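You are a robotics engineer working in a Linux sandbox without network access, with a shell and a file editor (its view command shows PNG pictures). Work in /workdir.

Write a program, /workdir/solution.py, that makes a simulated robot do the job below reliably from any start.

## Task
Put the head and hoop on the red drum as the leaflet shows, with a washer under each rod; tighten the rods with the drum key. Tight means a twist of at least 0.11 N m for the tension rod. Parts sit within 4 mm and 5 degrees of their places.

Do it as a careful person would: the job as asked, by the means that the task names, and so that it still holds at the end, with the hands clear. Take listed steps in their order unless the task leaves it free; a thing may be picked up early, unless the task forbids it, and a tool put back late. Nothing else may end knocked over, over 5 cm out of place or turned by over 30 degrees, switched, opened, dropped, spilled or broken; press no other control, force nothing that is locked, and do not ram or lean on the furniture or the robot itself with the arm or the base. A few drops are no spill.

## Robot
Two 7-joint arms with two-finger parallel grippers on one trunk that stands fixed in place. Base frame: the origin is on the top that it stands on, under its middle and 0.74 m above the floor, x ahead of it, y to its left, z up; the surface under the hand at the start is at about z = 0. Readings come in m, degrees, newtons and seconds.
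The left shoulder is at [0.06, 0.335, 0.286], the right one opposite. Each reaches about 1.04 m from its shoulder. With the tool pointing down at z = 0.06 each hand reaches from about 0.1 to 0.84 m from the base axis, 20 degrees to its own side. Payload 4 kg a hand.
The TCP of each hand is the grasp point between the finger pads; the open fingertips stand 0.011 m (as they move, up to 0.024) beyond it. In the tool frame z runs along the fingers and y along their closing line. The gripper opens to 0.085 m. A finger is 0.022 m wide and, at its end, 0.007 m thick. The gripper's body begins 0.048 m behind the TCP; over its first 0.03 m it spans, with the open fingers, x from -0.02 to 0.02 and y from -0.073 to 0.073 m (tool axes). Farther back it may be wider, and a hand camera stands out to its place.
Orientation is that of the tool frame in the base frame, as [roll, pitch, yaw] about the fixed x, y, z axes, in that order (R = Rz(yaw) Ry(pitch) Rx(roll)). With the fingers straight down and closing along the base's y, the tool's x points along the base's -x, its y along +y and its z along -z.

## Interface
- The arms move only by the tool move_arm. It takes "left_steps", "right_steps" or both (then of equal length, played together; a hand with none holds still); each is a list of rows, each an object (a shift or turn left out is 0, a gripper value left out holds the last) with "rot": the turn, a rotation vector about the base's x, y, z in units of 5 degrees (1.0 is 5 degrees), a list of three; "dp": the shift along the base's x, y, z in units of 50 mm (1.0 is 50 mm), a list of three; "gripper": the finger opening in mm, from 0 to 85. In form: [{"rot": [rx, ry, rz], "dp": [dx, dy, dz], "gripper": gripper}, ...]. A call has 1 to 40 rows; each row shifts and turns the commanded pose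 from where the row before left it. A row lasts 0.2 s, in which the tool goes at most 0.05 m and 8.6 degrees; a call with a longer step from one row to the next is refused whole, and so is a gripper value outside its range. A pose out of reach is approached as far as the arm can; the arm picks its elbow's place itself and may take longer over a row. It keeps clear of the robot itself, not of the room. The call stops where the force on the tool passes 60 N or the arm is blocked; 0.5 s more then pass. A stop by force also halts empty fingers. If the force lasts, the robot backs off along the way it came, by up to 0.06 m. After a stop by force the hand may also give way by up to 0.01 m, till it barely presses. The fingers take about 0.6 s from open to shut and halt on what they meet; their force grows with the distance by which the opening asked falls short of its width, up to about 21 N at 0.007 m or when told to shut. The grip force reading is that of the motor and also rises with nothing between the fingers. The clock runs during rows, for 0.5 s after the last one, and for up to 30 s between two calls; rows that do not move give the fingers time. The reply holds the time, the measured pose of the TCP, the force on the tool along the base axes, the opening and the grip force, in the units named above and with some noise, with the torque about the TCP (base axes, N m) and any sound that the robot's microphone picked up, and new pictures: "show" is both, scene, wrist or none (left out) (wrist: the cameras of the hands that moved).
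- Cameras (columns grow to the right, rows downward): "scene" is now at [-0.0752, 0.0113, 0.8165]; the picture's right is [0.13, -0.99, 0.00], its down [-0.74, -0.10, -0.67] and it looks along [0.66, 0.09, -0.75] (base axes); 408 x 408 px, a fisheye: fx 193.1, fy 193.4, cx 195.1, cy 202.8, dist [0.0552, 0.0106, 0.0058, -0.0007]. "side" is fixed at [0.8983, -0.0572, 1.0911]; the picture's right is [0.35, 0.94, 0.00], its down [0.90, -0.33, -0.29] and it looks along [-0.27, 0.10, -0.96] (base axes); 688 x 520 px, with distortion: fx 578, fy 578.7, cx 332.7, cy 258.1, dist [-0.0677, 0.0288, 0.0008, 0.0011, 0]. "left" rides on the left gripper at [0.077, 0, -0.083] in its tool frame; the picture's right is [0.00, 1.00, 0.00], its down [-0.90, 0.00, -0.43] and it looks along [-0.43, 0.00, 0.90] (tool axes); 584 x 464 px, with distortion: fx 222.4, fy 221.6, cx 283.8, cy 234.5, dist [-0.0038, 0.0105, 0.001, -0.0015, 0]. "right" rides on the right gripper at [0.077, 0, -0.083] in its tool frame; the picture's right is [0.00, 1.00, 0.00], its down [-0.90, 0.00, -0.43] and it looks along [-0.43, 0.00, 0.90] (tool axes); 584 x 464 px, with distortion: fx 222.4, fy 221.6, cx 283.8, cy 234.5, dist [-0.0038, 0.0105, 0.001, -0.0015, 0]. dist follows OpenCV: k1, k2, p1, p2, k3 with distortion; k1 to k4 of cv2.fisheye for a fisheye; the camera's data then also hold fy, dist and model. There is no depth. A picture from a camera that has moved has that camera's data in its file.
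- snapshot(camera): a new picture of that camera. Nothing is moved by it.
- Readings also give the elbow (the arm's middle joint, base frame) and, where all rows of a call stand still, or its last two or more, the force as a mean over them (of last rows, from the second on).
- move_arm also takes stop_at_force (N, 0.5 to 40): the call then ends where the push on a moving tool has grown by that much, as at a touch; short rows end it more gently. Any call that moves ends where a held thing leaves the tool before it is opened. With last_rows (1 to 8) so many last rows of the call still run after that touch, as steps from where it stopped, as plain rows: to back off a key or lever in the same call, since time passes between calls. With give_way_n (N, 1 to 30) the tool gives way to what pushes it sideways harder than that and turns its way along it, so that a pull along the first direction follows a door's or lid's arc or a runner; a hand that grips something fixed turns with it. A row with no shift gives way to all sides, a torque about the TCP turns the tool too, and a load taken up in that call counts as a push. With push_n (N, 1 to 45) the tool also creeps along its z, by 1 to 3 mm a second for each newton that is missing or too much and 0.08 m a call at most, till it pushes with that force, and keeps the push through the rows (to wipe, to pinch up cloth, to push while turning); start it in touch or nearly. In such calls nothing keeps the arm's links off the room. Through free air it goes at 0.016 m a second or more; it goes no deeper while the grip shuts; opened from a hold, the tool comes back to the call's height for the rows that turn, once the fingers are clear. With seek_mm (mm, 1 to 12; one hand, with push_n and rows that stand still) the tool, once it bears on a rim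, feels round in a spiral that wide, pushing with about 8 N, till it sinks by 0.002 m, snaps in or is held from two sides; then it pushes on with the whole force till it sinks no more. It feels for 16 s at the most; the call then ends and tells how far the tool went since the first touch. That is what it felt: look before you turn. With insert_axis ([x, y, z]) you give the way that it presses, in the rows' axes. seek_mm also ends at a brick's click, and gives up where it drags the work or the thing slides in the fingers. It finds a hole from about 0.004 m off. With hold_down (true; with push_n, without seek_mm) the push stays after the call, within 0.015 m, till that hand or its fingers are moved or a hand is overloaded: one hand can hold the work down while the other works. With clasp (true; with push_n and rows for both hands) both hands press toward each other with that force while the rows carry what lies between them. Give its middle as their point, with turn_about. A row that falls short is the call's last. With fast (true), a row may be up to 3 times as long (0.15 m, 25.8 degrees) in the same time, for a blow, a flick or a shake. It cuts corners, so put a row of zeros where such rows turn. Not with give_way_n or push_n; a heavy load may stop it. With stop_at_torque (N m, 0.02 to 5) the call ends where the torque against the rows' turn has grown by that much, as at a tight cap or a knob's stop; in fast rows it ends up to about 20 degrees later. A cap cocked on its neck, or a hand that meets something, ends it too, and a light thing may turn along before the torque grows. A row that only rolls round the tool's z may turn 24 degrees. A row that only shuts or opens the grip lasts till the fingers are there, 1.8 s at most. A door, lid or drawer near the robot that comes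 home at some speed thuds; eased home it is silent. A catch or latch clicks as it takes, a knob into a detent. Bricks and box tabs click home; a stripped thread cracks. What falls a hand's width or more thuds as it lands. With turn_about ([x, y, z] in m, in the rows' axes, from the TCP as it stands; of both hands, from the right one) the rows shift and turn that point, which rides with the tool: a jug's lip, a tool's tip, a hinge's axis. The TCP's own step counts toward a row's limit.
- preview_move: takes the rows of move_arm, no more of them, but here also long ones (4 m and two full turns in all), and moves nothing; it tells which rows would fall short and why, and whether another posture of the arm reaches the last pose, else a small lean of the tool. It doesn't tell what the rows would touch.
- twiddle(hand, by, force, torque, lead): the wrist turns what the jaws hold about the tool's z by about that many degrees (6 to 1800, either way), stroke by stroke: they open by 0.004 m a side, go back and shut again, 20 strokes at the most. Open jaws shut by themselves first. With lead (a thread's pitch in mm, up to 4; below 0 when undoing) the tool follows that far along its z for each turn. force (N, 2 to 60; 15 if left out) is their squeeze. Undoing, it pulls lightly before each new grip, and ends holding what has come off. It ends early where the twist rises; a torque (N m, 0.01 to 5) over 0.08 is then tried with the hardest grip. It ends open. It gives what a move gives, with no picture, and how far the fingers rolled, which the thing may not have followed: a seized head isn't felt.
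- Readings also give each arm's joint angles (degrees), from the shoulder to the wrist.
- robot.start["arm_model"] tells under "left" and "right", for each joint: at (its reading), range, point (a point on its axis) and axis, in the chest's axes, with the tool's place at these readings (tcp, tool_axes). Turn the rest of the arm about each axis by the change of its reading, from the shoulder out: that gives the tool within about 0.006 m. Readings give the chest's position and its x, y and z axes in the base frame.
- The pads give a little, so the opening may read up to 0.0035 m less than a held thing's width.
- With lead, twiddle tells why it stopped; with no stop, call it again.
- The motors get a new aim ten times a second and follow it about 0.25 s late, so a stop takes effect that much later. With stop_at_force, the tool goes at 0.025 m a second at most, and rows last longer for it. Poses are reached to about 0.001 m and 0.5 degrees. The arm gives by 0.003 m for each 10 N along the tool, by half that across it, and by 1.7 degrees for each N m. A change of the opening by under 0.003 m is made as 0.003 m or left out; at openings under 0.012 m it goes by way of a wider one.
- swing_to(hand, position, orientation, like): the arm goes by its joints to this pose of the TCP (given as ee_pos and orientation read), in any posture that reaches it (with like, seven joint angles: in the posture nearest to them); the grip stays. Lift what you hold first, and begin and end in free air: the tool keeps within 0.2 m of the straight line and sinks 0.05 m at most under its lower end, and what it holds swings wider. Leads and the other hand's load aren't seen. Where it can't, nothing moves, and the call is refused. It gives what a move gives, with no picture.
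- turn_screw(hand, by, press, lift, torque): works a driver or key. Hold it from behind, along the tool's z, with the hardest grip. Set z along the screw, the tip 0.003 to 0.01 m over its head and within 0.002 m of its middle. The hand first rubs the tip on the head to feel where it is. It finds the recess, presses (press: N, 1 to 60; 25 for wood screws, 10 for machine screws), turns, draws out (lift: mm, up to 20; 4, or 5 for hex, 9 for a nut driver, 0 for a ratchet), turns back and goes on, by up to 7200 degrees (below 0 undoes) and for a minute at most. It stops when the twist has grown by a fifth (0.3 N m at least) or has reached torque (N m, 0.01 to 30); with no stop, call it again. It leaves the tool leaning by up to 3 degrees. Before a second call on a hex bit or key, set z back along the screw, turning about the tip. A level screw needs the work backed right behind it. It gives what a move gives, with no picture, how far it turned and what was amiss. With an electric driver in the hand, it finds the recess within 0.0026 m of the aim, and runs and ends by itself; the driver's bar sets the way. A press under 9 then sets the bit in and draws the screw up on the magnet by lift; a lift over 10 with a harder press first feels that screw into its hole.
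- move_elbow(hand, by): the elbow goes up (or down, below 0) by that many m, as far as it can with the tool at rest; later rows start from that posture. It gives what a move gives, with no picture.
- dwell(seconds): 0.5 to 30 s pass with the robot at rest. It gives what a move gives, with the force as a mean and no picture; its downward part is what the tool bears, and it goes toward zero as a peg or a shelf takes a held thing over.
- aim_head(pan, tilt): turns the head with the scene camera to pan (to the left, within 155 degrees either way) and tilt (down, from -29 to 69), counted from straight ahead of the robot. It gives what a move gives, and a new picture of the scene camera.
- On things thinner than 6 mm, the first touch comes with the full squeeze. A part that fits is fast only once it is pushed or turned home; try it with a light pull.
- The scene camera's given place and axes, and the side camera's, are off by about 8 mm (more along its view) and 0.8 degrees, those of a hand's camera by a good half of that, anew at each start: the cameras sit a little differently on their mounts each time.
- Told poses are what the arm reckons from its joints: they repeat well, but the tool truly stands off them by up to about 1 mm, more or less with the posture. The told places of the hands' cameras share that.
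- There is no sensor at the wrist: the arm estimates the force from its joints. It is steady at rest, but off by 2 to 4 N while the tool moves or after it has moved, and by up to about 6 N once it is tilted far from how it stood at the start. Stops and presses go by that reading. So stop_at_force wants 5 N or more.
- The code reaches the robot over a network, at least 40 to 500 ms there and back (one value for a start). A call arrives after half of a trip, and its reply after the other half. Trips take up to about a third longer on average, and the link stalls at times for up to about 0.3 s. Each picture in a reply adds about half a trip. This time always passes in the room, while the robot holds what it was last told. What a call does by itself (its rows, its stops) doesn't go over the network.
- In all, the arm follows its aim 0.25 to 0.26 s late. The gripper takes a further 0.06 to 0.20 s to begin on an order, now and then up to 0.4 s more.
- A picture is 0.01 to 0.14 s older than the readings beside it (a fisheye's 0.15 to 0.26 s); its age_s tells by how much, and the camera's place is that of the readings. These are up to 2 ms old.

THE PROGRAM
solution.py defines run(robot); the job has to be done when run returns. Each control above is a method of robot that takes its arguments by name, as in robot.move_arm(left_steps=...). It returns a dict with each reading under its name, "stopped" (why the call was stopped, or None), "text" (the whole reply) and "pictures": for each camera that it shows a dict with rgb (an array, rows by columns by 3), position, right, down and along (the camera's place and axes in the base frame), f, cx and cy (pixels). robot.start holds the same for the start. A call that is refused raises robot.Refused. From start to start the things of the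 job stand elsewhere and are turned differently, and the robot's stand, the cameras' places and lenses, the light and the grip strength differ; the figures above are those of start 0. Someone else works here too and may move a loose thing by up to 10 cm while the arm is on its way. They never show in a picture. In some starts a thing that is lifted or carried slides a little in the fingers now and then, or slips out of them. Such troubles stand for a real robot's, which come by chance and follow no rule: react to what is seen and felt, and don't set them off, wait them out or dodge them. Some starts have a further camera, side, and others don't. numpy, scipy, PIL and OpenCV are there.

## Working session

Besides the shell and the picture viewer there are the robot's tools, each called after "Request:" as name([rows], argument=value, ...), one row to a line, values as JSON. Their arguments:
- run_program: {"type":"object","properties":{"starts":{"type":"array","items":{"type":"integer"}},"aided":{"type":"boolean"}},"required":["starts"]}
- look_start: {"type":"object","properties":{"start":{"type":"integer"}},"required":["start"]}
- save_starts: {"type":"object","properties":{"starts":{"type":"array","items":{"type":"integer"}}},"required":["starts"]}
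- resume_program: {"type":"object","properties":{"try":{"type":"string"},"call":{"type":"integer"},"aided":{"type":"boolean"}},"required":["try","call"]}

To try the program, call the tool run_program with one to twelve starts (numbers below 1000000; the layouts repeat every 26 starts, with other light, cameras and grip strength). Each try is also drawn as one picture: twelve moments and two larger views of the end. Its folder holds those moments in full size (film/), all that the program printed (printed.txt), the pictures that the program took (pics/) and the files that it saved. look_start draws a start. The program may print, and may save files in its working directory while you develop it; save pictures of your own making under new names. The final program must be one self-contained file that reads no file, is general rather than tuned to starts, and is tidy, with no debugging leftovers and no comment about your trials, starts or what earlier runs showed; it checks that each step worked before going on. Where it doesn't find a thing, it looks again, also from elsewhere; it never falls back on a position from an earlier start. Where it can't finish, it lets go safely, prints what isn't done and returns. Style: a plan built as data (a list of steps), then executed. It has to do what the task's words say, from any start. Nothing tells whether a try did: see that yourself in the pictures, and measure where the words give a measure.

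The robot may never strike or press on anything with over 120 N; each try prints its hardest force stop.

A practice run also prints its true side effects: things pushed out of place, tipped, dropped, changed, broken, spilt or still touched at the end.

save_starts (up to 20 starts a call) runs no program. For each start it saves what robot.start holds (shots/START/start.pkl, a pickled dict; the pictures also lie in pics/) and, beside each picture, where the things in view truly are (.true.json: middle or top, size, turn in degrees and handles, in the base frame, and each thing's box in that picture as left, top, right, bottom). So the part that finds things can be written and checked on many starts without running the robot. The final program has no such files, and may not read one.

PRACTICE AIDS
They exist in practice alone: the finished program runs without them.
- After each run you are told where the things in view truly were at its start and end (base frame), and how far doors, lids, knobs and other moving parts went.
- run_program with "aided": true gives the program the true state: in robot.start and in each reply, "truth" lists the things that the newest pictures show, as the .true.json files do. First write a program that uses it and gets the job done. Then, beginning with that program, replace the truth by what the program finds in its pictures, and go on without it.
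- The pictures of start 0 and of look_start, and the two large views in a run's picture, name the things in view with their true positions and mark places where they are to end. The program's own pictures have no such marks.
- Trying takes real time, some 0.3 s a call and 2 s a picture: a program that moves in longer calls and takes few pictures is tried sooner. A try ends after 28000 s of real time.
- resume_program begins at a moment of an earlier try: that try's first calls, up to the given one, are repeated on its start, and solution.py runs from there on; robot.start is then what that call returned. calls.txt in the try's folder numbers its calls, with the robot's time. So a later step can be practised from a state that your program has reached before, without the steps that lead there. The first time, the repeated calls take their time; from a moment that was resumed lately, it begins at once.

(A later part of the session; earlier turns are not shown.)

```bash
cd /workdir && cat src/h_key.py src/y_plan.py src/z_run.py dev/harness.py dev/s10.py
```

```text
# ---------------------------------------------------------------- the key

KEY_CLEAR, KEY_SLACK, KEY_GIVE = 0.056, 6.5, 10.0  # opening clear of the wing; play on a rod; degrees of give per N m
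KEY_TRIES = [(0.0, 0.0, 0.0), (0.0012, 0.0, 0.0), (-0.0012, 0.0, 0.0), (0.0, 0.001, 0.0), (0.0, -0.001, 0.0),
             (0.0, 0.0, 9.0), (0.0, 0.0, -9.0), (0.0025, 0.0, 0.0), (-0.0025, 0.0, 0.0)]
RUN_IN, TIGHT_STEP = 2130.0, 8.0  # the turn that leaves a collar just over its washer, and the steps after it
TWIST = 0.22  # N m, twice what counts as tight


def stroke(pose, angle, shift=np.zeros(3)):
    """Poses that roll a tool clockwise by an angle, with a shift halfway."""
    rolls = [pose.turned(-angle * u, pose.at) for u in np.linspace(0, 1, int(abs(angle) // 23) + 2)]
    half = len(rolls) // 2
    return rolls[1:half + 1] + [roll.shifted(shift) for roll in rolls[half:]]


def roll(hand, angle):
    hand.rig.play({hand: stroke(hand.aim, angle)})


def best_side(hand, foot, sides):
    """The heading of the key's wing from which the wrist has the most room for a half turn."""
    def strain(side):
        pose = KEY.pose(foot + 0.03 * UP, side)
        way = hand.route(pose, CRUISE, stroke(pose, 180))
        return max(abs(hand.wrist_angles(way + stroke(pose, 180))).max(), 150) + 0.2 * len(way)
    return min(sides, key=strain)


def key_reach(job, hand, index):
    return hand.spare_reach(KEY.pose(job.rods[index].socket + 0.012 * UP, 0.0))


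def lift_key(job):
    """Draw the key off its rod; it comes freely only once the twist is taken off it."""
    if job.key_on is None:
        return
    grasp, hand = job.held, job.held.hand
    for back in (KEY_SLACK, 3.0, 3.0, -9.0):
        roll(hand, -back)
        hand.grip(0.0)
        seat, load = hand.pose, hand.read("contact_force")[2]
        stopped = hand.rise(0.018, 0.004, stop_at_force=8)
        grasp.check()
        if not stopped and load - hand.read("contact_force")[2] < 6.5:
            job.key_on = None
            return
        hand.feel(seat)
        grasp.regrip(job.rods[job.key_on].socket)
    raise Trouble("the key sticks on a rod")


def seat_key(grasp, seat, side):
    grasp.insert(seat + KEY_SOCKET * UP, side, 0.0022, KEY_SOCKET + 0.004, 8.0, KEY_TRIES)


def key_onto(job, index):
    """Set the held key on a rod."""
    grasp, rod = job.held, job.rods[index]
    hand = grasp.hand
    lift_key(job)
    side = best_side(hand, rod.socket, rod.yaw + 90 * np.arange(4))
    hover = grasp.pose(rod.socket + 0.026 * UP, side)
    hand.travel(hover.shifted(-0.07 * heading(side)), 0.19, then=stroke(hover, 180))
    grasp.check()
    found = locate([hand.look()], over_ear(rod_shape, rod, job.station(index)), Spot(rod.at, rod.yaw), 0.005, 0.35)
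    if found is None:
        raise Trouble("a rod was not found in its lug")
    rod.at = found.at
    hand.move(grasp.pose(rod.socket + 0.024 * UP, side))
    seat_key(grasp, rod.socket, side)
    job.key_on = index
    grasp.regrip(rod.socket)


def leave_key(job, foot):
    """Let the key stand where it is."""
    job.key = Spot(foot, job.held.hand.pose.side + job.key_flip)
    let_go(job, 0.025)


def take_key(job, hand=None):
    """Take hold of the key where it stands, on a rod or on its peg."""
    key = KEY.home(job) if job.key_on is None else job.key
    hand = job.alone(hand or job.nearest(KEY.pose(key.at, 0.0)))
    if job.key_on is None:
        job.key_flip = 0.0
        take(job, hand, KEY, KEY.racked, key, key.yaw)
        hand.rise(0.022, 0.005)
        job.held.check()
    else:
        side = best_side(hand, key.at, (key.yaw, key.yaw + 180))
        take(job, hand, KEY, over_ear(key_shape, key, job.station(job.key_on)), key, side)
        job.key_flip = key.yaw - side


def pass_key(job, hand):
    """The other hand takes the key over from a rod that both reach."""
    def both_reach(index):
        return min(*(key_reach(job, hand, index) for hand in job.rig.hands), 0.02) + 0.012 * (index == job.key_on)
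    relay = max(job.rods, key=both_reach)
    if relay != job.key_on:
        key_onto(job, relay)
    leave_key(job, job.rods[relay].socket)
    take_key(job, hand)


class Strokes:
    """Turns of the key on a rod, corrected by how the last ones strayed from the rod's axis."""

    def __init__(self, job, index):
        if job.held is None:
            take_key(job)
        best = max(job.rig.hands, key=lambda hand: key_reach(job, hand, index))
        if best is not job.held.hand and key_reach(job, job.held.hand, index) < 0.004:
            pass_key(job, best)
        if job.key_on != index:
            key_onto(job, index)
        self.job, self.hand, self.rod = job, job.held.hand, job.rods[index]
        self.stray, self.shifted = np.zeros(3), np.zeros(3)

    def error(self):
        return self.rod.socket - self.job.held.foot

    def go_back(self):
        """Let the key stand and turn the open hand back by half a turn."""
        hand = self.hand
        hand.rig.play({hand: [hand.aim] + stroke(hand.aim, -180, -self.shifted - ROD_PITCH / 2 * UP)}, KEY_CLEAR)
        self.shifted, self.job.key_flip = np.zeros(3), self.job.key_flip + 180
        if norm(self.error()) > 0.0013:
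            self.stray = self.stray - 0.8 * self.error()
            hand.move(hand.aim.shifted(0.8 * self.error()))

    def turn(self, angle, rest=0, **options):
        """Turn clockwise by an angle, or by as much of it as one stroke gives."""
        hand, rod = self.hand, self.rod
        if hand.wrist > max(WRIST_END - min(angle, 180), 180 - WRIST_END):
            self.go_back()
        angle, before, loose = min(angle, 180, WRIST_END - hand.wrist), hand.pose.side, not self.job.held.holds()
        shift = self.stray * angle / 180
        way = [hand.aim] * loose + stroke(hand.aim, angle, shift)
        hand.rig.play({hand: way + way[-1:] * rest}, 0.0 if loose else None, **options)
        if hand.opening < KEY.width - 0.002:
            raise Trouble("the key is no longer in the fingers")
        done = wrap(before - hand.pose.side - angle / 2) + angle / 2
        rod.turned, rod.yaw = rod.turned + done, hand.pose.side + KEY_SLACK
        rod.at, self.shifted = rod.at - ROD_PITCH * done / 360 * UP, self.shifted + shift
        if done > 170:
            self.stray = self.stray + 0.7 * self.error()

    def strained(self):
        """Whether the wing has begun to force the fingers apart, which takes some 0.4 N m."""
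        return self.hand.opening > KEY.width + 0.0008

    def release(self):
        """Open the fingers with the arm at rest; the fall of the wrist's torque is the rod's twist."""
        held = self.hand.read("ft_torque")[2]
        self.hand.grip(KEY.opening)
        return float(held - self.hand.read("ft_torque")[2])

    def unwind(self, twist):
        """Turn the open hand back by what the grip gave under this twist."""
        roll(self.hand, -KEY_GIVE * twist)
        self.rod.yaw += KEY_GIVE * twist


def run_down(job, index):
    """Turn a rod in until its collar is just over the washer."""
    strokes = Strokes(job, index)
    for _ in range(30):
        if strokes.rod.turned > RUN_IN - 10:
            return
        strokes.turn(RUN_IN - strokes.rod.turned, stop_at_torque=0.45)
        if strokes.strained():
            return strokes.unwind(strokes.release())
    raise Trouble("a rod does not turn")


def tighten(job, index):
    """Turn a rod on in small steps until it has taken the full twist twice running."""
    strokes, last = Strokes(job, index), 0.0
    for _ in range(60):
        strokes.turn(TIGHT_STEP, rest=3)
        twist = strokes.release()
        if min(twist, last + 0.04) > TWIST or twist > 1.6 * TWIST:
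            return strokes.unwind(twist)
        last = twist
    raise Trouble("a rod turns without getting tight")


def return_key(job):
    """The key back on its peg, the same way round as it stood."""
    home = KEY.home(job)
    best = job.nearest(KEY.pose(home.at, 0.0))
    if job.held is None:
        take_key(job)
    if best is not job.held.hand:
        pass_key(job, best)
    lift_key(job)
    grasp, side = job.held, home.yaw - job.key_flip
    view = best.look_from(grasp.pose(home.at + 0.035 * UP, side))
    grasp.check()
    peg = locate([view], rack_end, home)
    if peg is None:
        raise Trouble("the key's peg was not found")
    seat_key(grasp, peg.at, side)
    leave_key(job, peg.at)
    if locate([best.look()], key_shape, peg, 0.003) is None:
        raise Trouble("the key does not stand on its peg")


# ---------------------------------------------------------------- the plan

def unwind_arms(job):
    for hand in job.rig.hands:
        hand.unwind()


def clear_hands(job):
    for hand in job.rig.hands:
        hand.park()


TRIES, CROSSWISE = 4, (3, 1, 0, 2)
PLAN = [
    ("ready the arms", unwind_arms),
    ("find the head", locate_head),
    ("measure the right camera", measure_right_camera),
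    ("find the leaflet and the rack", locate_furnishings),
    ("put the head on the shell", fit_head),
    ("measure the left camera", measure_left_camera),
    ("put the hoop on the head", fit_hoop_on),
    *((f"put washer {k + 1} on its ear", put_washer, k) for k in range(4)),
    *((f"put rod {k + 1} into its lug", put_rod, k) for k in range(4)),
    *((f"run rod {k + 1} down", run_down, k) for k in range(4)),
    *((f"tighten rod {k + 1}", tighten, k) for k in CROSSWISE),
    ("put the key back", return_key),
    ("move the hands clear", clear_hands),
]


def free_hands(job):
    """Put down what is clasped, leave the key on its rod, and lift the hands into free air."""
    if job.clasp is not None:
        job.clasp.put_back()
    if job.key_on is not None and job.held is not None:
        leave_key(job, job.rods[job.key_on].socket)
    if job.held is not None and not job.held.holds():
        job.held = None
    for hand in job.rig.hands:
        hand.braced, hand.aim = False, hand.pose
        if hand.opening < 0.023 and (job.held is None or job.held.hand is not hand):
            hand.grip(0.024)
    job.rig.move({hand: hand.within_reach(hand.aim.shifted(max(CRUISE - hand.aim.at[2], 0.0) * UP)) for hand in job.rig.hands}, 0.01)


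def recover(job):
    """After trouble: free the hands, and see where the drum is."""
    free_hands(job)
    unwind_arms(job)
    if len(job.drum_shape) > 1:
        locate_drum(job, job.alone(job.held.hand if job.held else job.right))


def lay_down(job):
    """Set a held small part down on the table, beside the drum."""
    if job.held is not None:
        hand = job.held.hand
        hand.travel(job.held.pose(level(job.drum.at, 0.03) + 0.19 * heading(90 * hand.outward), 0.0), CRUISE)
        job.held.lower(0.0)
        let_go(job)


def attempt(job, name, action, *arguments):
    """Do one step of the plan, trying again after trouble; tell whether it is done."""
    for retry in range(TRIES):
        try:
            if retry:
                recover(job)
            action(job, *arguments)
            return True
        except Trouble as trouble:
            print(f"{name}: {trouble}")
    return False


def give_up(job, steps):
    for action in (free_hands, lay_down, clear_hands):
        try:
            action(job)
        except Trouble as trouble:
            print(f"while letting go: {trouble}")
    print("Not done: " + "; ".join(name for name, *_ in steps))


def run(robot):
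    job = Job(robot)
    for number, step in enumerate(PLAN):
        if not attempt(job, *step):
            return give_up(job, PLAN[number:])
    print("The drum is assembled.")


# ================= development harness (never part of the final program)
import pickle as _pk, os as _os, time as _time, traceback as _tb, builtins as _bi
_MADE=[0]; _MOST=[1100]; _LONGEST=[4200]; _T0=_time.time()
_OUT=open('out.txt','w'); _VIEWS=[]; _TAG=['']; _N=[0]; _W=[110]; _ROBOT=[None]; _TRUTH=[None]
def dbg(*a):
    _OUT.write(' '.join(str(x) for x in a)+'\n'); _OUT.flush()
def print(*a): dbg('PRINT',*a); _bi.print(*a)
mm=lambda x:np.round(np.array(x)*1000,1).tolist()
class _Proxy:
    def __init__(s,r): s._r=r; s.start=r.start; s.Refused=r.Refused
    def __getattr__(s,n):
        f=getattr(s._r,n)
        def g(**k):
            _N[0]+=1; _MADE[0]+=1
            if _MADE[0]>_MOST[0] or _time.time()-_T0>_LONGEST[0]: raise RuntimeError('harness limit')
            r=f(**k)
            if r.get('truth') is not None: _TRUTH[0]=r['truth']
            if n!='snapshot':
                hs=[h for h in('left','right') if h+'_steps' in k or k.get('hand')==h or n=='dwell']
                ex=[l for l in r['text'].split('\n') if not l.startswith(('time','left_','right_','chest','head pan','left joints','right joints'))]
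                dbg(f"  #{_N[0]} t={r['time']} {n if n!='move_arm' else len(k.get('left_steps') or k.get('right_steps'))}",*[f"{h[0]} {mm(r[h+'_ee_pos'])} {r[h+'_orientation']} F{r[h+'_contact_force']} Tz{r[h+'_ft_torque'][2]} w{r[h+'_grip_width']*1000:.1f} q7={r[h+'_joint angles'][6]}" for h in hs],('>> '+' | '.join(e[:_W[0]] for e in ex)) if ex else '')
            return r
        return g
_look0=Hand.look
def _look(self):
    v=_look0(self)
    _VIEWS.append(dict(tag=_TAG[0],n=_N[0],cam=self.name,pic=v.picture,at=v.pose.at,axes=v.pose.axes,opening=v.opening,mount=self.mount.copy(),truth=_TRUTH[0]))
    dbg(f'  #{_N[0]} view {len(_VIEWS)-1} {self.name}')
    return v
Hand.look=_look
def _save(): _pk.dump(_VIEWS,open('log.pkl','wb'))
def true(name): return [t for t in (_TRUTH[0] or []) if t['name']==name]
def _tr(names=('drum shell','drum head','drum hoop')):
    T=_ROBOT[0].snapshot(camera='scene').get('truth') or []
    dbg('   TRUE',*[f"{t['name'][5:]} {t['centre']} y{t['yaw']} t{t['tilt']};" for t in T if t['name'] in names])
def _trace(name):
    f=globals()[name]
    def g(*a,**k):
        r=f(*a,**k); dbg('   =',name,_fmt(r)); return r
    globals()[name]=g
def _fmt(r):
    if isinstance(r,Spot): return f'Spot({mm(r.at)},{r.yaw:.2f},{np.round(r.tilt,2).tolist()})'
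    if isinstance(r,tuple): return '('+', '.join(_fmt(x) for x in r)+')'
    if isinstance(r,np.ndarray): return str(mm(r))
    if isinstance(r,float): return f'{r:.4g}'
    return str(r)
for _n in ('find_ring','find_shell','find_turn','refit_hoop','find_hoop','find_leaflet','find_rack','solve_mount','choose_clasp','hoop_over_ring'): _trace(_n)
def _dump(job,index):
    rig=job.rig; robot=rig.robot; rig.robot=None; rd=rig.readings; rig.readings={k:v for k,v in rd.items() if k!='pictures'}
    import copyreg
    try: _pk.dump(_flat(job),open(f'state_{index:02d}_{_N[0]}.pkl','wb'))
    finally: rig.robot=robot; rig.readings=rd
def _flat(o):
    if isinstance(o,Hand): return ('Hand',o.name)
    if isinstance(o,Job): return dict(job={k:_flat(v) for k,v in vars(o).items() if k not in('rig','left','right')},hands={h.name:{k:_flat(v) for k,v in vars(h).items() if k!='rig'} for h in o.rig.hands})
    if hasattr(o,'__dataclass_fields__'): return ('DC',type(o).__name__,{k:_flat(v) for k,v in vars(o).items()})
    if isinstance(o,list): return [_flat(x) for x in o]
    if isinstance(o,dict): return {k:_flat(v) for k,v in o.items()}
    return o
def _unflat(o,job):
    if isinstance(o,tuple) and o and isinstance(o[0],str) and o[0]=='Hand': return getattr(job,o[1])
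    if isinstance(o,tuple) and o and isinstance(o[0],str) and o[0]=='DC': return globals()[o[1]](**{k:_unflat(v,job) for k,v in o[2].items()})
    if isinstance(o,list): return [_unflat(x,job) for x in o]
    if isinstance(o,dict): return {k:_unflat(v,job) for k,v in o.items()}
    return o
def _restore(robot,path):
    import glob as _g
    path=_g.glob(path)[0]; st=_pk.load(open(path,'rb')); _N[0]=int(path[:-4].split('_')[-1])
    s0=_pk.load(open('/workdir/shots/0/start.pkl','rb')); robot.start=dict(robot.start); robot.start.setdefault('arm_model',s0['arm_model'])
    job=Job(robot)
    for k,v in st['job'].items(): setattr(job,k,_unflat(v,job))
    for h in job.rig.hands:
        for k,v in st['hands'][h.name].items(): setattr(h,k,_unflat(v,job))
    return job
_locate0=locate
def locate(views,shape,guess,reach=0.005,least=0.25):
    r=_locate0(views,shape,guess,reach,-9)
    m=agreement(views,lambda v:r.put(shape(turn(-r.yaw*UP)@(v.eye-r.at))))
    d=r.at-guess.at
    dbg(f'   = {shape.__name__} {mm(r.at)} d(rad,tan)={mm([d@heading(guess.yaw),d@heading(guess.yaw+90)])} match {m:.2f} view {len(_VIEWS)-1}')
    _VIEWS[-1].setdefault('fits',[]).append((shape.__name__,guess.at,guess.yaw,r.at,m))
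    return r if m>least else None
def _small():
    T=_ROBOT[0].snapshot(camera='scene').get('truth') or []
    dbg('   TRUE',*[f"{t['name'].split()[-1]} {t['centre']} y{t['yaw']} t{t['tilt']};" for t in T if t['name'].startswith(('drum','sleeved','tension')) and not (abs(t['centre'][0]-.694)<.002 or abs(t['centre'][0]-.644)<.002 and t['centre'][2]<.06)])
_flat0=_flat; _unflat0=_unflat
def _flat(o):
    if isinstance(o,Grasp): return ('Grasp',o.hand.name,o.part.name,o.tip)
    return _flat0(o)
def _unflat(o,job):
    if isinstance(o,tuple) and o and isinstance(o[0],str) and o[0]=='Grasp':
        h=getattr(job,o[1]); g=Grasp(h,globals()[o[2].upper()],h.pose.at); g.tip=o[3]; return g
    return _unflat0(o,job)
def _wreck(job):
    _TAG[0]='wreck'; _small()
    for h in job.rig.hands: h.look()
def _rodtruth(hand,at):
    T=_ROBOT[0].snapshot(camera=hand.name).get('truth') or []
    return [(t['name'][:7],t['centre'],t['yaw'],t['tilt']) for t in T if t['name'] in('tension rod','sleeved washer','drum key') and norm(level(np.array(t['centre'])-at))<0.02]
_pinches0=pinches
STAIR=[False]
def pinches(hand,rod,z):
    r=_pinches0(hand,rod,z)
    dbg('PINCH',mm(z),r,_rodtruth(hand,rod.at) if z>0.118 else '')
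    if STAIR[0] and z>0.118 and not r:
        for dz in (0.0005,0.001,0.0015,0.002,0.003):
            if _pinches0(hand,rod,z-dz): break
        dbg('STAIR',hand.name,mm(dz))
    return r
_release0=Strokes.release
def _release(self):
    w=self.hand.opening; t=_release0(self); dbg('TWIST',f'{self.rod.turned:.0f} {t:.2f} w{w*1000:.1f}'); return t
Strokes.release=_release
def _recheck(job):
    for k in CROSSWISE[:2]:
        s=Strokes(job,k); dbg('RECHECK',k,_rodtruth(s.hand,s.rod.at))
        for n in range(4):
            s.turn(3.5,rest=3); t=s.release()
        dbg('RECHECK',k,_rodtruth(s.hand,s.rod.at)); s.unwind(t)
def _go(job,first=0,skip=(),extra=False):
    t0=_time.time()
    try:
        for i,(name,f,*a) in enumerate(PLAN):
            if i<first or f in skip: continue
            if extra and f is return_key: dbg('STEP recheck'); attempt(job,'recheck',_recheck)
            _TAG[0]=f.__name__; dbg('STEP',i,name,f'real {_time.time()-t0:.0f} robot {job.rig.readings["time"]}')
            if not attempt(job,name,f,*a): dbg('GAVEUP',name); _wreck(job); give_up(job,PLAN[i:]); break
            if f in(fit_hoop_on,clear_hands) or i==14: _small()
            _dump(job,i)
    except Exception:
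        dbg('FAIL',_tb.format_exc())
    _save()
def run(robot):
    STAIR[0]=True; _MOST[0]=1150; _LONGEST[0]=4500
    robot=_ROBOT[0]=_Proxy(robot); _go(Job(robot),extra=True)
```

```bash
cd /workdir && cat src/b_view.py src/d_find.py
```

```text
# ---------------------------------------------------------------- pictures

def sample(image, pixels):
    flat = pixels.reshape(-1, 2).astype(np.float32)
    padded = np.resize(flat, (-(-len(flat) // 512), 512, 2))
    values = cv2.remap(image, padded, None, cv2.INTER_LINEAR, borderMode=cv2.BORDER_REPLICATE)
    return values.reshape(-1, *image.shape[2:])[:len(flat)].reshape(pixels.shape[:-1] + image.shape[2:])


class View:
    """A hand camera's picture with the place it was taken from."""

    def __init__(self, picture, pose, opening, mount):
        self.picture, self.pose, self.opening = picture, pose, opening
        self.rgb = picture["rgb"].astype(np.float32)
        self.log = np.log(self.rgb + 15)
        told = np.array([picture["right"], picture["down"], picture["along"]], float).T
        self.told = np.array(picture["position"], float), Rotation.from_matrix(told).as_matrix()
        self.tensors = {}
        self.remount(mount)
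        self.open_sight = self.outside_gripper()

    def remount(self, mount):
        """Correct the told camera pose by a shift and a turn (rad) in the camera's axes."""
        place, axes = self.told
        self.eye = place + axes @ mount[:3]
        self.frame = axes @ Rotation.from_rotvec(mount[3:]).as_matrix()

    def project(self, points):
        c = (points - self.eye) @ self.frame
        depth = np.maximum(c[..., 2], 1e-3)
        x, y = np.clip(c[..., 0] / depth, -3, 3), np.clip(c[..., 1] / depth, -3, 3)
        k1, k2, p1, p2, k3 = self.picture["dist"]
        r2 = x * x + y * y
        flat = np.minimum(r2, 3.2)
        gain = 1 + flat * (k1 + flat * (k2 + flat * k3))
        u = x * gain + 2 * p1 * x * y + p2 * (r2 + 2 * x * x)
        v = y * gain + p1 * (r2 + 2 * y * y) + 2 * p2 * x * y
        p = self.picture
        return np.stack([p["f"] * u + p["cx"], p["fy"] * v + p["cy"]], -1)

    def outside_gripper(self):
        """Mask of the pixels that the hand's own gripper leaves free."""
        half, tip = self.opening / 2, fingertip(self.opening)
        finger = [(0.0125, half - 0.001, tip + 0.001), (0.0125, half + 0.009, tip + 0.001),
                  (0.0135, half - 0.001, tip - 0.04), (0.0135, half + 0.014, tip - 0.03)]
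        links = [(0.02, half, tip - 0.04), (0.015, half + 0.022, tip - 0.036), (0.012, half / 2 + 0.044, -0.03),
                 (0.012, half / 2 + 0.044, -0.065), (0.02, 0.011, -0.056), (0.02, 0.03, -0.07)]
        palm = [(0.019, 0.0, -0.05), (0.019, 0.03, -0.05), (0.035, 0.0, -0.078), (0.035, 0.03, -0.078)]
        mask = np.zeros(self.rgb.shape[:2], np.uint8)
        mask[4:-4, 4:-4] = 1
        for corners in (finger, links, palm):
            for side in (1, -1):
                body = np.array([(x * s, y * side, z) for x, y, z in corners for s in (1, -1)])
                pixels = self.project(self.pose.point(body)).astype(np.int32)
                cv2.fillConvexPoly(mask, cv2.convexHull(pixels), 0)
        return cv2.erode(mask, np.ones((3, 3), np.uint8)).astype(np.float32)

    def sees(self, points):
        return sample(self.open_sight, self.project(points)) > 0.99

    def trace(self, outline):
        """Pixels of an outline and its unit normals in the picture."""
        pixels = self.project(outline[..., :3])
        along = self.project(outline[..., :3] + 2e-4 * outline[..., 3:]) - pixels
        along /= np.linalg.norm(along, axis=-1, keepdims=True) + 1e-12
        return pixels, np.stack([along[..., 1], -along[..., 0]], -1)

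    def tensor(self, blur):
        """Colour structure tensor, scaled so that faint and strong edges count nearly alike."""
        if blur not in self.tensors:
            smooth = cv2.GaussianBlur(self.log, (0, 0), blur)
            gx, gy = (cv2.Scharr(smooth, -1, *d) * (blur + 0.7) / 32 for d in ((1, 0), (0, 1)))
            parts = np.dstack([(gx * gx).sum(2), (gx * gy).sum(2), (gy * gy).sum(2)])
            size = np.sqrt(parts[..., 0] + parts[..., 2])
            floor = 0.04 + 0.6 * cv2.dilate(size, np.ones((3, 3), np.uint8))
            self.tensors[blur] = parts / ((size + 1e-4) * floor)[..., None] * self.open_sight[..., None]
        return self.tensors[blur]

    def edges(self, outline, blur=0.7):
        """For each outline point, about 1 on an edge that runs its way, and 0 on average elsewhere."""
        pixels, n = self.trace(outline)
        t = sample(self.tensor(blur), pixels)
        across = t[..., 0] * n[..., 0] ** 2 + 2 * t[..., 1] * n[..., 0] * n[..., 1] + t[..., 2] * n[..., 1] ** 2
        whole = t[..., 0] + t[..., 2]
        return across * (across / (whole + 1e-6)) ** 2 - 0.31 * whole

    def colours(self, points):
        return sample(self.rgb, self.project(points))

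    def dark_line(self, outline, reach):
        """Where a thin dark line crosses the outline's normals, within `reach` pixels."""
        pixels, normals = self.trace(outline)
        steps = np.arange(-reach, reach + 0.01, 0.25)
        across = sample(self.log.mean(2), pixels[:, None] + normals[:, None] * steps[:, None])
        ridge = gaussian_filter1d(across, 3.5, axis=1, order=2, mode="nearest")
        rows, best = np.arange(len(ridge)), ridge[:, 2:-2].argmax(1) + 2
        a, b, c = (ridge[rows, best + k] for k in (-1, 0, 1))
        offset = steps[best] + 0.125 * (a - c) / np.minimum(a - 2 * b + c, -1e-9)
        good = self.sees(outline[:, :3]) & (abs(offset) < reach - 0.6) & (b > 8e-4)
        return pixels + normals * offset[:, None], normals, good


def agreement(views, outline_in, blur=0.7):
    """Mean edge response of `outline_in(view)` over the points that the views see."""
    total, count = 0.0, 0
    for view in views:
        outline = outline_in(view)
        total += view.edges(outline, blur).sum()
        count += view.sees(outline[:, :3]).sum()
    return total / max(count, 1)


def fit(views, model, guess, steps, blurs=(1.5, 0.7)):
    """Move `guess` so that the outlines `model(values, view)` lie on edges; also give the match."""
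    values, steps = np.array(guess, float), np.array(steps, float)
    for blur in blurs:
        def cost(change):
            moved = values + change * steps
            return -sum(view.edges(model(moved, view), blur).sum() for view in views)
        simplex = np.vstack([np.zeros(len(values)), np.eye(len(values)) * blur])
        found = minimize(cost, simplex[0], method="Nelder-Mead",
                         options={"initial_simplex": simplex, "xatol": 0.03, "fatol": 0.02, "maxfev": 500})
        values = values + found.x * steps
    return values, agreement(views, lambda view: model(values, view))


def grid(centre, reach, step, z=0.0):
    """Level grid of points within `reach` (one value, or one each for x and y) of a centre."""
    rx, ry = np.broadcast_to(reach, 2)
    xs, ys = (np.arange(-round(r / step), round(r / step) + 1) * step for r in (rx, ry))
    return level(centre, z) + np.stack(np.meshgrid(xs, ys, [0.0], indexing="ij"), -1).reshape(-1, 3)


def search(views, outline, origins, blur, count=1):
    """The origins, well apart and best first, at which an outline meets the most edges."""
    shifts = np.hstack([origins, np.zeros_like(origins)])
    scores = np.concatenate([sum(view.edges(outline + part[:, None], blur).sum(1) for view in views)
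                             for part in np.array_split(shifts, -(-len(shifts) // 500))])
    best = []
    for _ in range(count):
        best.append(origins[scores.argmax()])
        scores[np.linalg.norm(origins - best[-1], axis=1) < 0.012] = -np.inf
    return best


def unhidden(outline, view, centre, discs):
    """The outline without the points that level discs (radius, z) around `centre` hide from a view."""
    points, keep = outline[:, :3], np.ones(len(outline), bool)
    for radius, z in discs:
        crossing = points + (view.eye - points) * ((z - points[:, 2]) / (view.eye[2] - points[:, 2]))[:, None]
        keep &= (points[:, 2] > z - 0.0005) | (np.linalg.norm(crossing[:, :2] - centre[:2], axis=1) > radius)
    return outline[keep]


# ---------------------------------------------------------------- finding the large things

RING = arc(HEAD_RING, 0.0, 120)
HEAD = np.vstack([arc(HEAD_RADIUS, 0.0, 40), arc(HEAD_RADIUS, 0.008, 40)])
SHELL = np.vstack([arc(*edge, 72) for edge in SHELL_RIM])
HOOP = np.vstack([arc(*edge) for edge in (HOOP_LIP, HOOP_INNER_TOP, HOOP_INNER_FOOT)])
LUG = np.vstack([arc(radius, LUG_TOP, count, centre=(LUG_CIRCLE, 0.0)) for radius, count in ((LUG_RADIUS, 24), (LUG_MOUTH, 16))])
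EAR = np.vstack([arc(EAR_HOLE, EAR_TOP, 20, centre=(LUG_CIRCLE, 0.0)),
                 arc(EAR_ROUND, EAR_TOP, 14, -60, 60, (LUG_CIRCLE, 0.0)),
                 *(segment((0.1280, 0.0087 * s, EAR_TOP), (0.1130, 0.0180 * s, EAR_TOP), 10) for s in (1, -1))])
LEAFLET = np.vstack([segment(a, b, 24) for a, b in zip(LEAFLET_FACE, np.roll(LEAFLET_FACE, 1, 0))])
RACK = np.vstack([*(segment((x, -0.015, RACK_TOP), (x, KEY_SLOT + 0.015, RACK_TOP), 30) for x in (-RACK_HALF, RACK_HALF)),
                  *(segment((-RACK_HALF, y, RACK_TOP), (RACK_HALF, y, RACK_TOP), 8) for y in RACK_ENDS),
                  *(arc(WASHER_RADIUS, RACK_TOP + WASHER_TALL, 12, centre=(0.0, k * RACK_PITCH)) for k in range(4))])
WORKPLACE = (0.52, 0.0), (0.26, 0.52)


@dataclass
class Spot:
    """Where a thing stands: the middle of its foot, its turn, and its tilt as a level rotation vector."""
    at: np.ndarray
    yaw: float = 0.0
    tilt: tuple = (0.0, 0.0)

    def put(self, outline):
        return placed(outline, self.at, self.yaw, self.tilt)


def ring_points(view, guess, reach):
    """The head's printed ring in one view: its middle, and the pixels found on it with their normals."""
    grey = view.log.mean(2)
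    darker = np.clip(cv2.GaussianBlur(grey, (0, 0), 3.0) - cv2.GaussianBlur(grey, (0, 0), 1.0), -0.03, 0.03)
    origins = np.vstack([grid(guess, reach, 0.0015, guess[2] + lift) for lift in np.arange(-3, 4) * 0.004])
    centre = origins[sample(darker * view.open_sight, view.project(RING[::3, :3] + origins[:, None])).sum(1).argmax()]
    values = np.r_[centre, 0.0, 0.0]
    for width in (6.0, 2.5):
        pixels, normals, good = view.dark_line(placed(RING, values[:3], 0.0, values[3:]), width)
        if good.sum() < 30:
            return None

        def misses(trial):
            return ((view.project(placed(RING, trial[:3], 0.0, trial[3:])[:, :3]) - pixels) * normals).sum(1)[good]
        values = least_squares(lambda trial: np.r_[misses(trial), 0.1 * trial[3:]], values,
                               loss="cauchy", f_scale=width / 10, x_scale=[1e-3] * 3 + [1.0] * 2).x
    seen = view.sees(placed(RING, values[:3])[:, :3]).sum()
    good[good] = abs(misses(values)) < 0.4
    if good.sum() < max(30, 0.7 * seen):
        return None
    return values[:3], pixels[good], normals[good], RING[good, :3]


def find_ring(view, guess, reach=0.012):
    found = ring_points(view, guess, reach)
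    return None if found is None else found[0]


def solve_mount(views, ring):
    """How the camera really sits on its hand, from views of the ring; also the ring's middle."""
    seen = [(view, *found) for view in views if (found := ring_points(view, ring, 0.025))]
    if len(seen) < len(views) - 1:
        raise Trouble("the ring on the head was not seen")

    def misses(values):
        parts = [values[:3] / 0.02, values[3:6] / 0.04]
        for view, _, pixels, normals, points in seen:
            view.remount(values[:6])
            parts.append(((view.project(points + level(values[6:], ring[2])) - pixels) * normals).sum(1))
        return np.concatenate(parts)
    result = least_squares(misses, np.r_[np.zeros(6), ring[:2]], loss="soft_l1", f_scale=0.3, x_scale=1e-3)
    if np.sqrt(np.mean(result.fun ** 2)) > 0.45:
        raise Trouble("the views of the ring disagree")
    return result.x[:6], level(result.x[6:], ring[2])


def find_round(views, outline, origins, accept, least):
    """The best place for a round outline that `accept(view, place)` agrees with."""
    found = []
    for origin in search(views, outline[::3], origins, 2.0, 6):
        shift, match = fit(views, lambda values, view: placed(outline, origin + level(values)), (0, 0), (0.002, 0.002))
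        place = origin + level(shift)
        seen = max(view.sees(outline[:, :3] + place).mean() for view in views)
        if match > least and seen > 0.5 and any(accept(view, place) for view in views):
            found.append((match, place))
    return max(found, key=lambda pair: pair[0])[1] if found else None


def find_head(view, z, region=WORKPLACE):
    """The middle of the ring on a head whose foot is at about this height."""
    def has_ring(view, place):
        return find_ring(view, place + HEAD_TALL * UP) is not None
    place = find_round([view], HEAD, grid(*region, 0.004, z), has_ring, 0.1)
    return None if place is None else find_ring(view, place + HEAD_TALL * UP)


def find_shell(views, region=WORKPLACE):
    def wooden(view, place):
        rim = arc(SHELL_RADIUS - 0.004, SHELL_TOP - 0.001)[:, :3] + place
        red, _, blue = view.colours(rim[view.sees(rim)]).T
        return len(red) > 30 and np.mean(red > 1.15 * blue) > 0.8
    return find_round(views, SHELL, grid(*region, 0.004), wooden, 0.3)


def find_turn(views, spot, outline, discs, yaws):
    """The turn, among `yaws`, at which four like outlines round a centre meet edges; also the match."""
    four = np.vstack([placed(outline, np.zeros(3), 90 * k) for k in range(4)])

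    def model(values, view):
        return unhidden(placed(four, spot.at, values[0], spot.tilt), view, spot.at, discs)
    scores = [sum(view.edges(model([yaw], view), 1.0).sum() for view in views) for yaw in yaws]
    (yaw,), match = fit(views, model, [yaws[int(np.argmax(scores))]], [0.4], (0.7,))
    return yaw, match


def find_lugs(views, centre, discs=((SHELL_RADIUS, SHELL_TOP - 0.003),), yaws=np.arange(0, 90, 0.5)):
    yaw, match = find_turn(views, Spot(level(centre)), LUG, discs, yaws)
    return yaw if match > 0.2 else None


def fit_hoop(views, guess, blurs=(1.5, 0.7)):
    """A hoop's place and tilt, from near a guess; also the match."""
    values, match = fit(views, lambda values, view: placed(HOOP, values[:3], 0.0, values[3:]),
                        np.r_[guess.at, guess.tilt], (0.001, 0.001, 0.001, 0.5, 0.5), blurs)
    return Spot(values[:3], guess.yaw, tuple(values[3:])), match


def refit_hoop(views, guess, reach, slant):
    """The hoop, up to `reach` from a guess and tilted by up to `slant` more; None if it is not there."""
    origins = np.vstack([grid(guess.at, reach, 0.003, guess.at[2] + lift) for lift in (-0.005, 0.0, 0.005)])
    tilts = grid(guess.tilt, slant, 4.0)[:, :2]
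    guesses = [Spot(search(views, placed(HOOP[::3], np.zeros(3), 0.0, tilt), origins, 2.5)[0], guess.yaw, tilt) for tilt in tilts]
    guesses.sort(key=lambda spot: -agreement(views, lambda view: spot.put(HOOP), 2.5))
    hoop, match = max((fit_hoop(views, spot, (2.5, 1.5, 0.7)) for spot in guesses[:3]), key=lambda pair: pair[1])
    return hoop if match > 0.5 else None


def find_ears(views, hoop, yaws=np.arange(0, 90, 0.5), least=0.2):
    yaw, match = find_turn(views, hoop, EAR, [(HOOP_LIP[0], hoop.at[2] + HOOP_LIP[1])], yaws)
    return yaw if match > least else None


def find_flat_hoop(views, origins):
    return find_round(views, HOOP, origins, lambda view, place: True, 0.3)


def find_hoop(views, drum):
    """The middle of a hoop that lies on the table, or else on the drum."""
    on_table = grid(*WORKPLACE, 0.004)
    on_table = on_table[np.linalg.norm(on_table[:, :2] - drum[:2], axis=1) > 0.19]
    place = find_flat_hoop(views, on_table)
    return find_flat_hoop(views, grid(drum, 0.03, 0.003, HOOP_SEAT + 0.005)) if place is None else place


def find_straight(views, outline, region, yaws, step, least):
    """Place and turn of a thing with straight edges that stands on the table."""
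    def model(values, view):
        return placed(outline, level(values), values[2])
    tries = [fit(views, model, np.r_[origin[:2], yaw], (0.002, 0.002, 0.5), (2.5, 1.0))
             for yaw in yaws for origin in search(views, placed(outline[::2], np.zeros(3), yaw), grid(*region, step), 3.0, 2)]
    values, match = max(tries, key=lambda pair: sum(view.edges(model(pair[0], view), 1.0).sum() for view in views))
    return Spot(level(values), values[2]) if match > least else None


def find_leaflet(views):
    return find_straight(views, LEAFLET, ((0.32, 0.0), (0.16, 0.26)), np.arange(-21, 22, 3), 0.008, 0.3)


def find_rack(views):
    """The rack, by the place of its first washer."""
    return find_straight(views, RACK, ((0.62, -0.16), (0.16, 0.16)), np.arange(-8, 9, 2), 0.004, 0.3)
```

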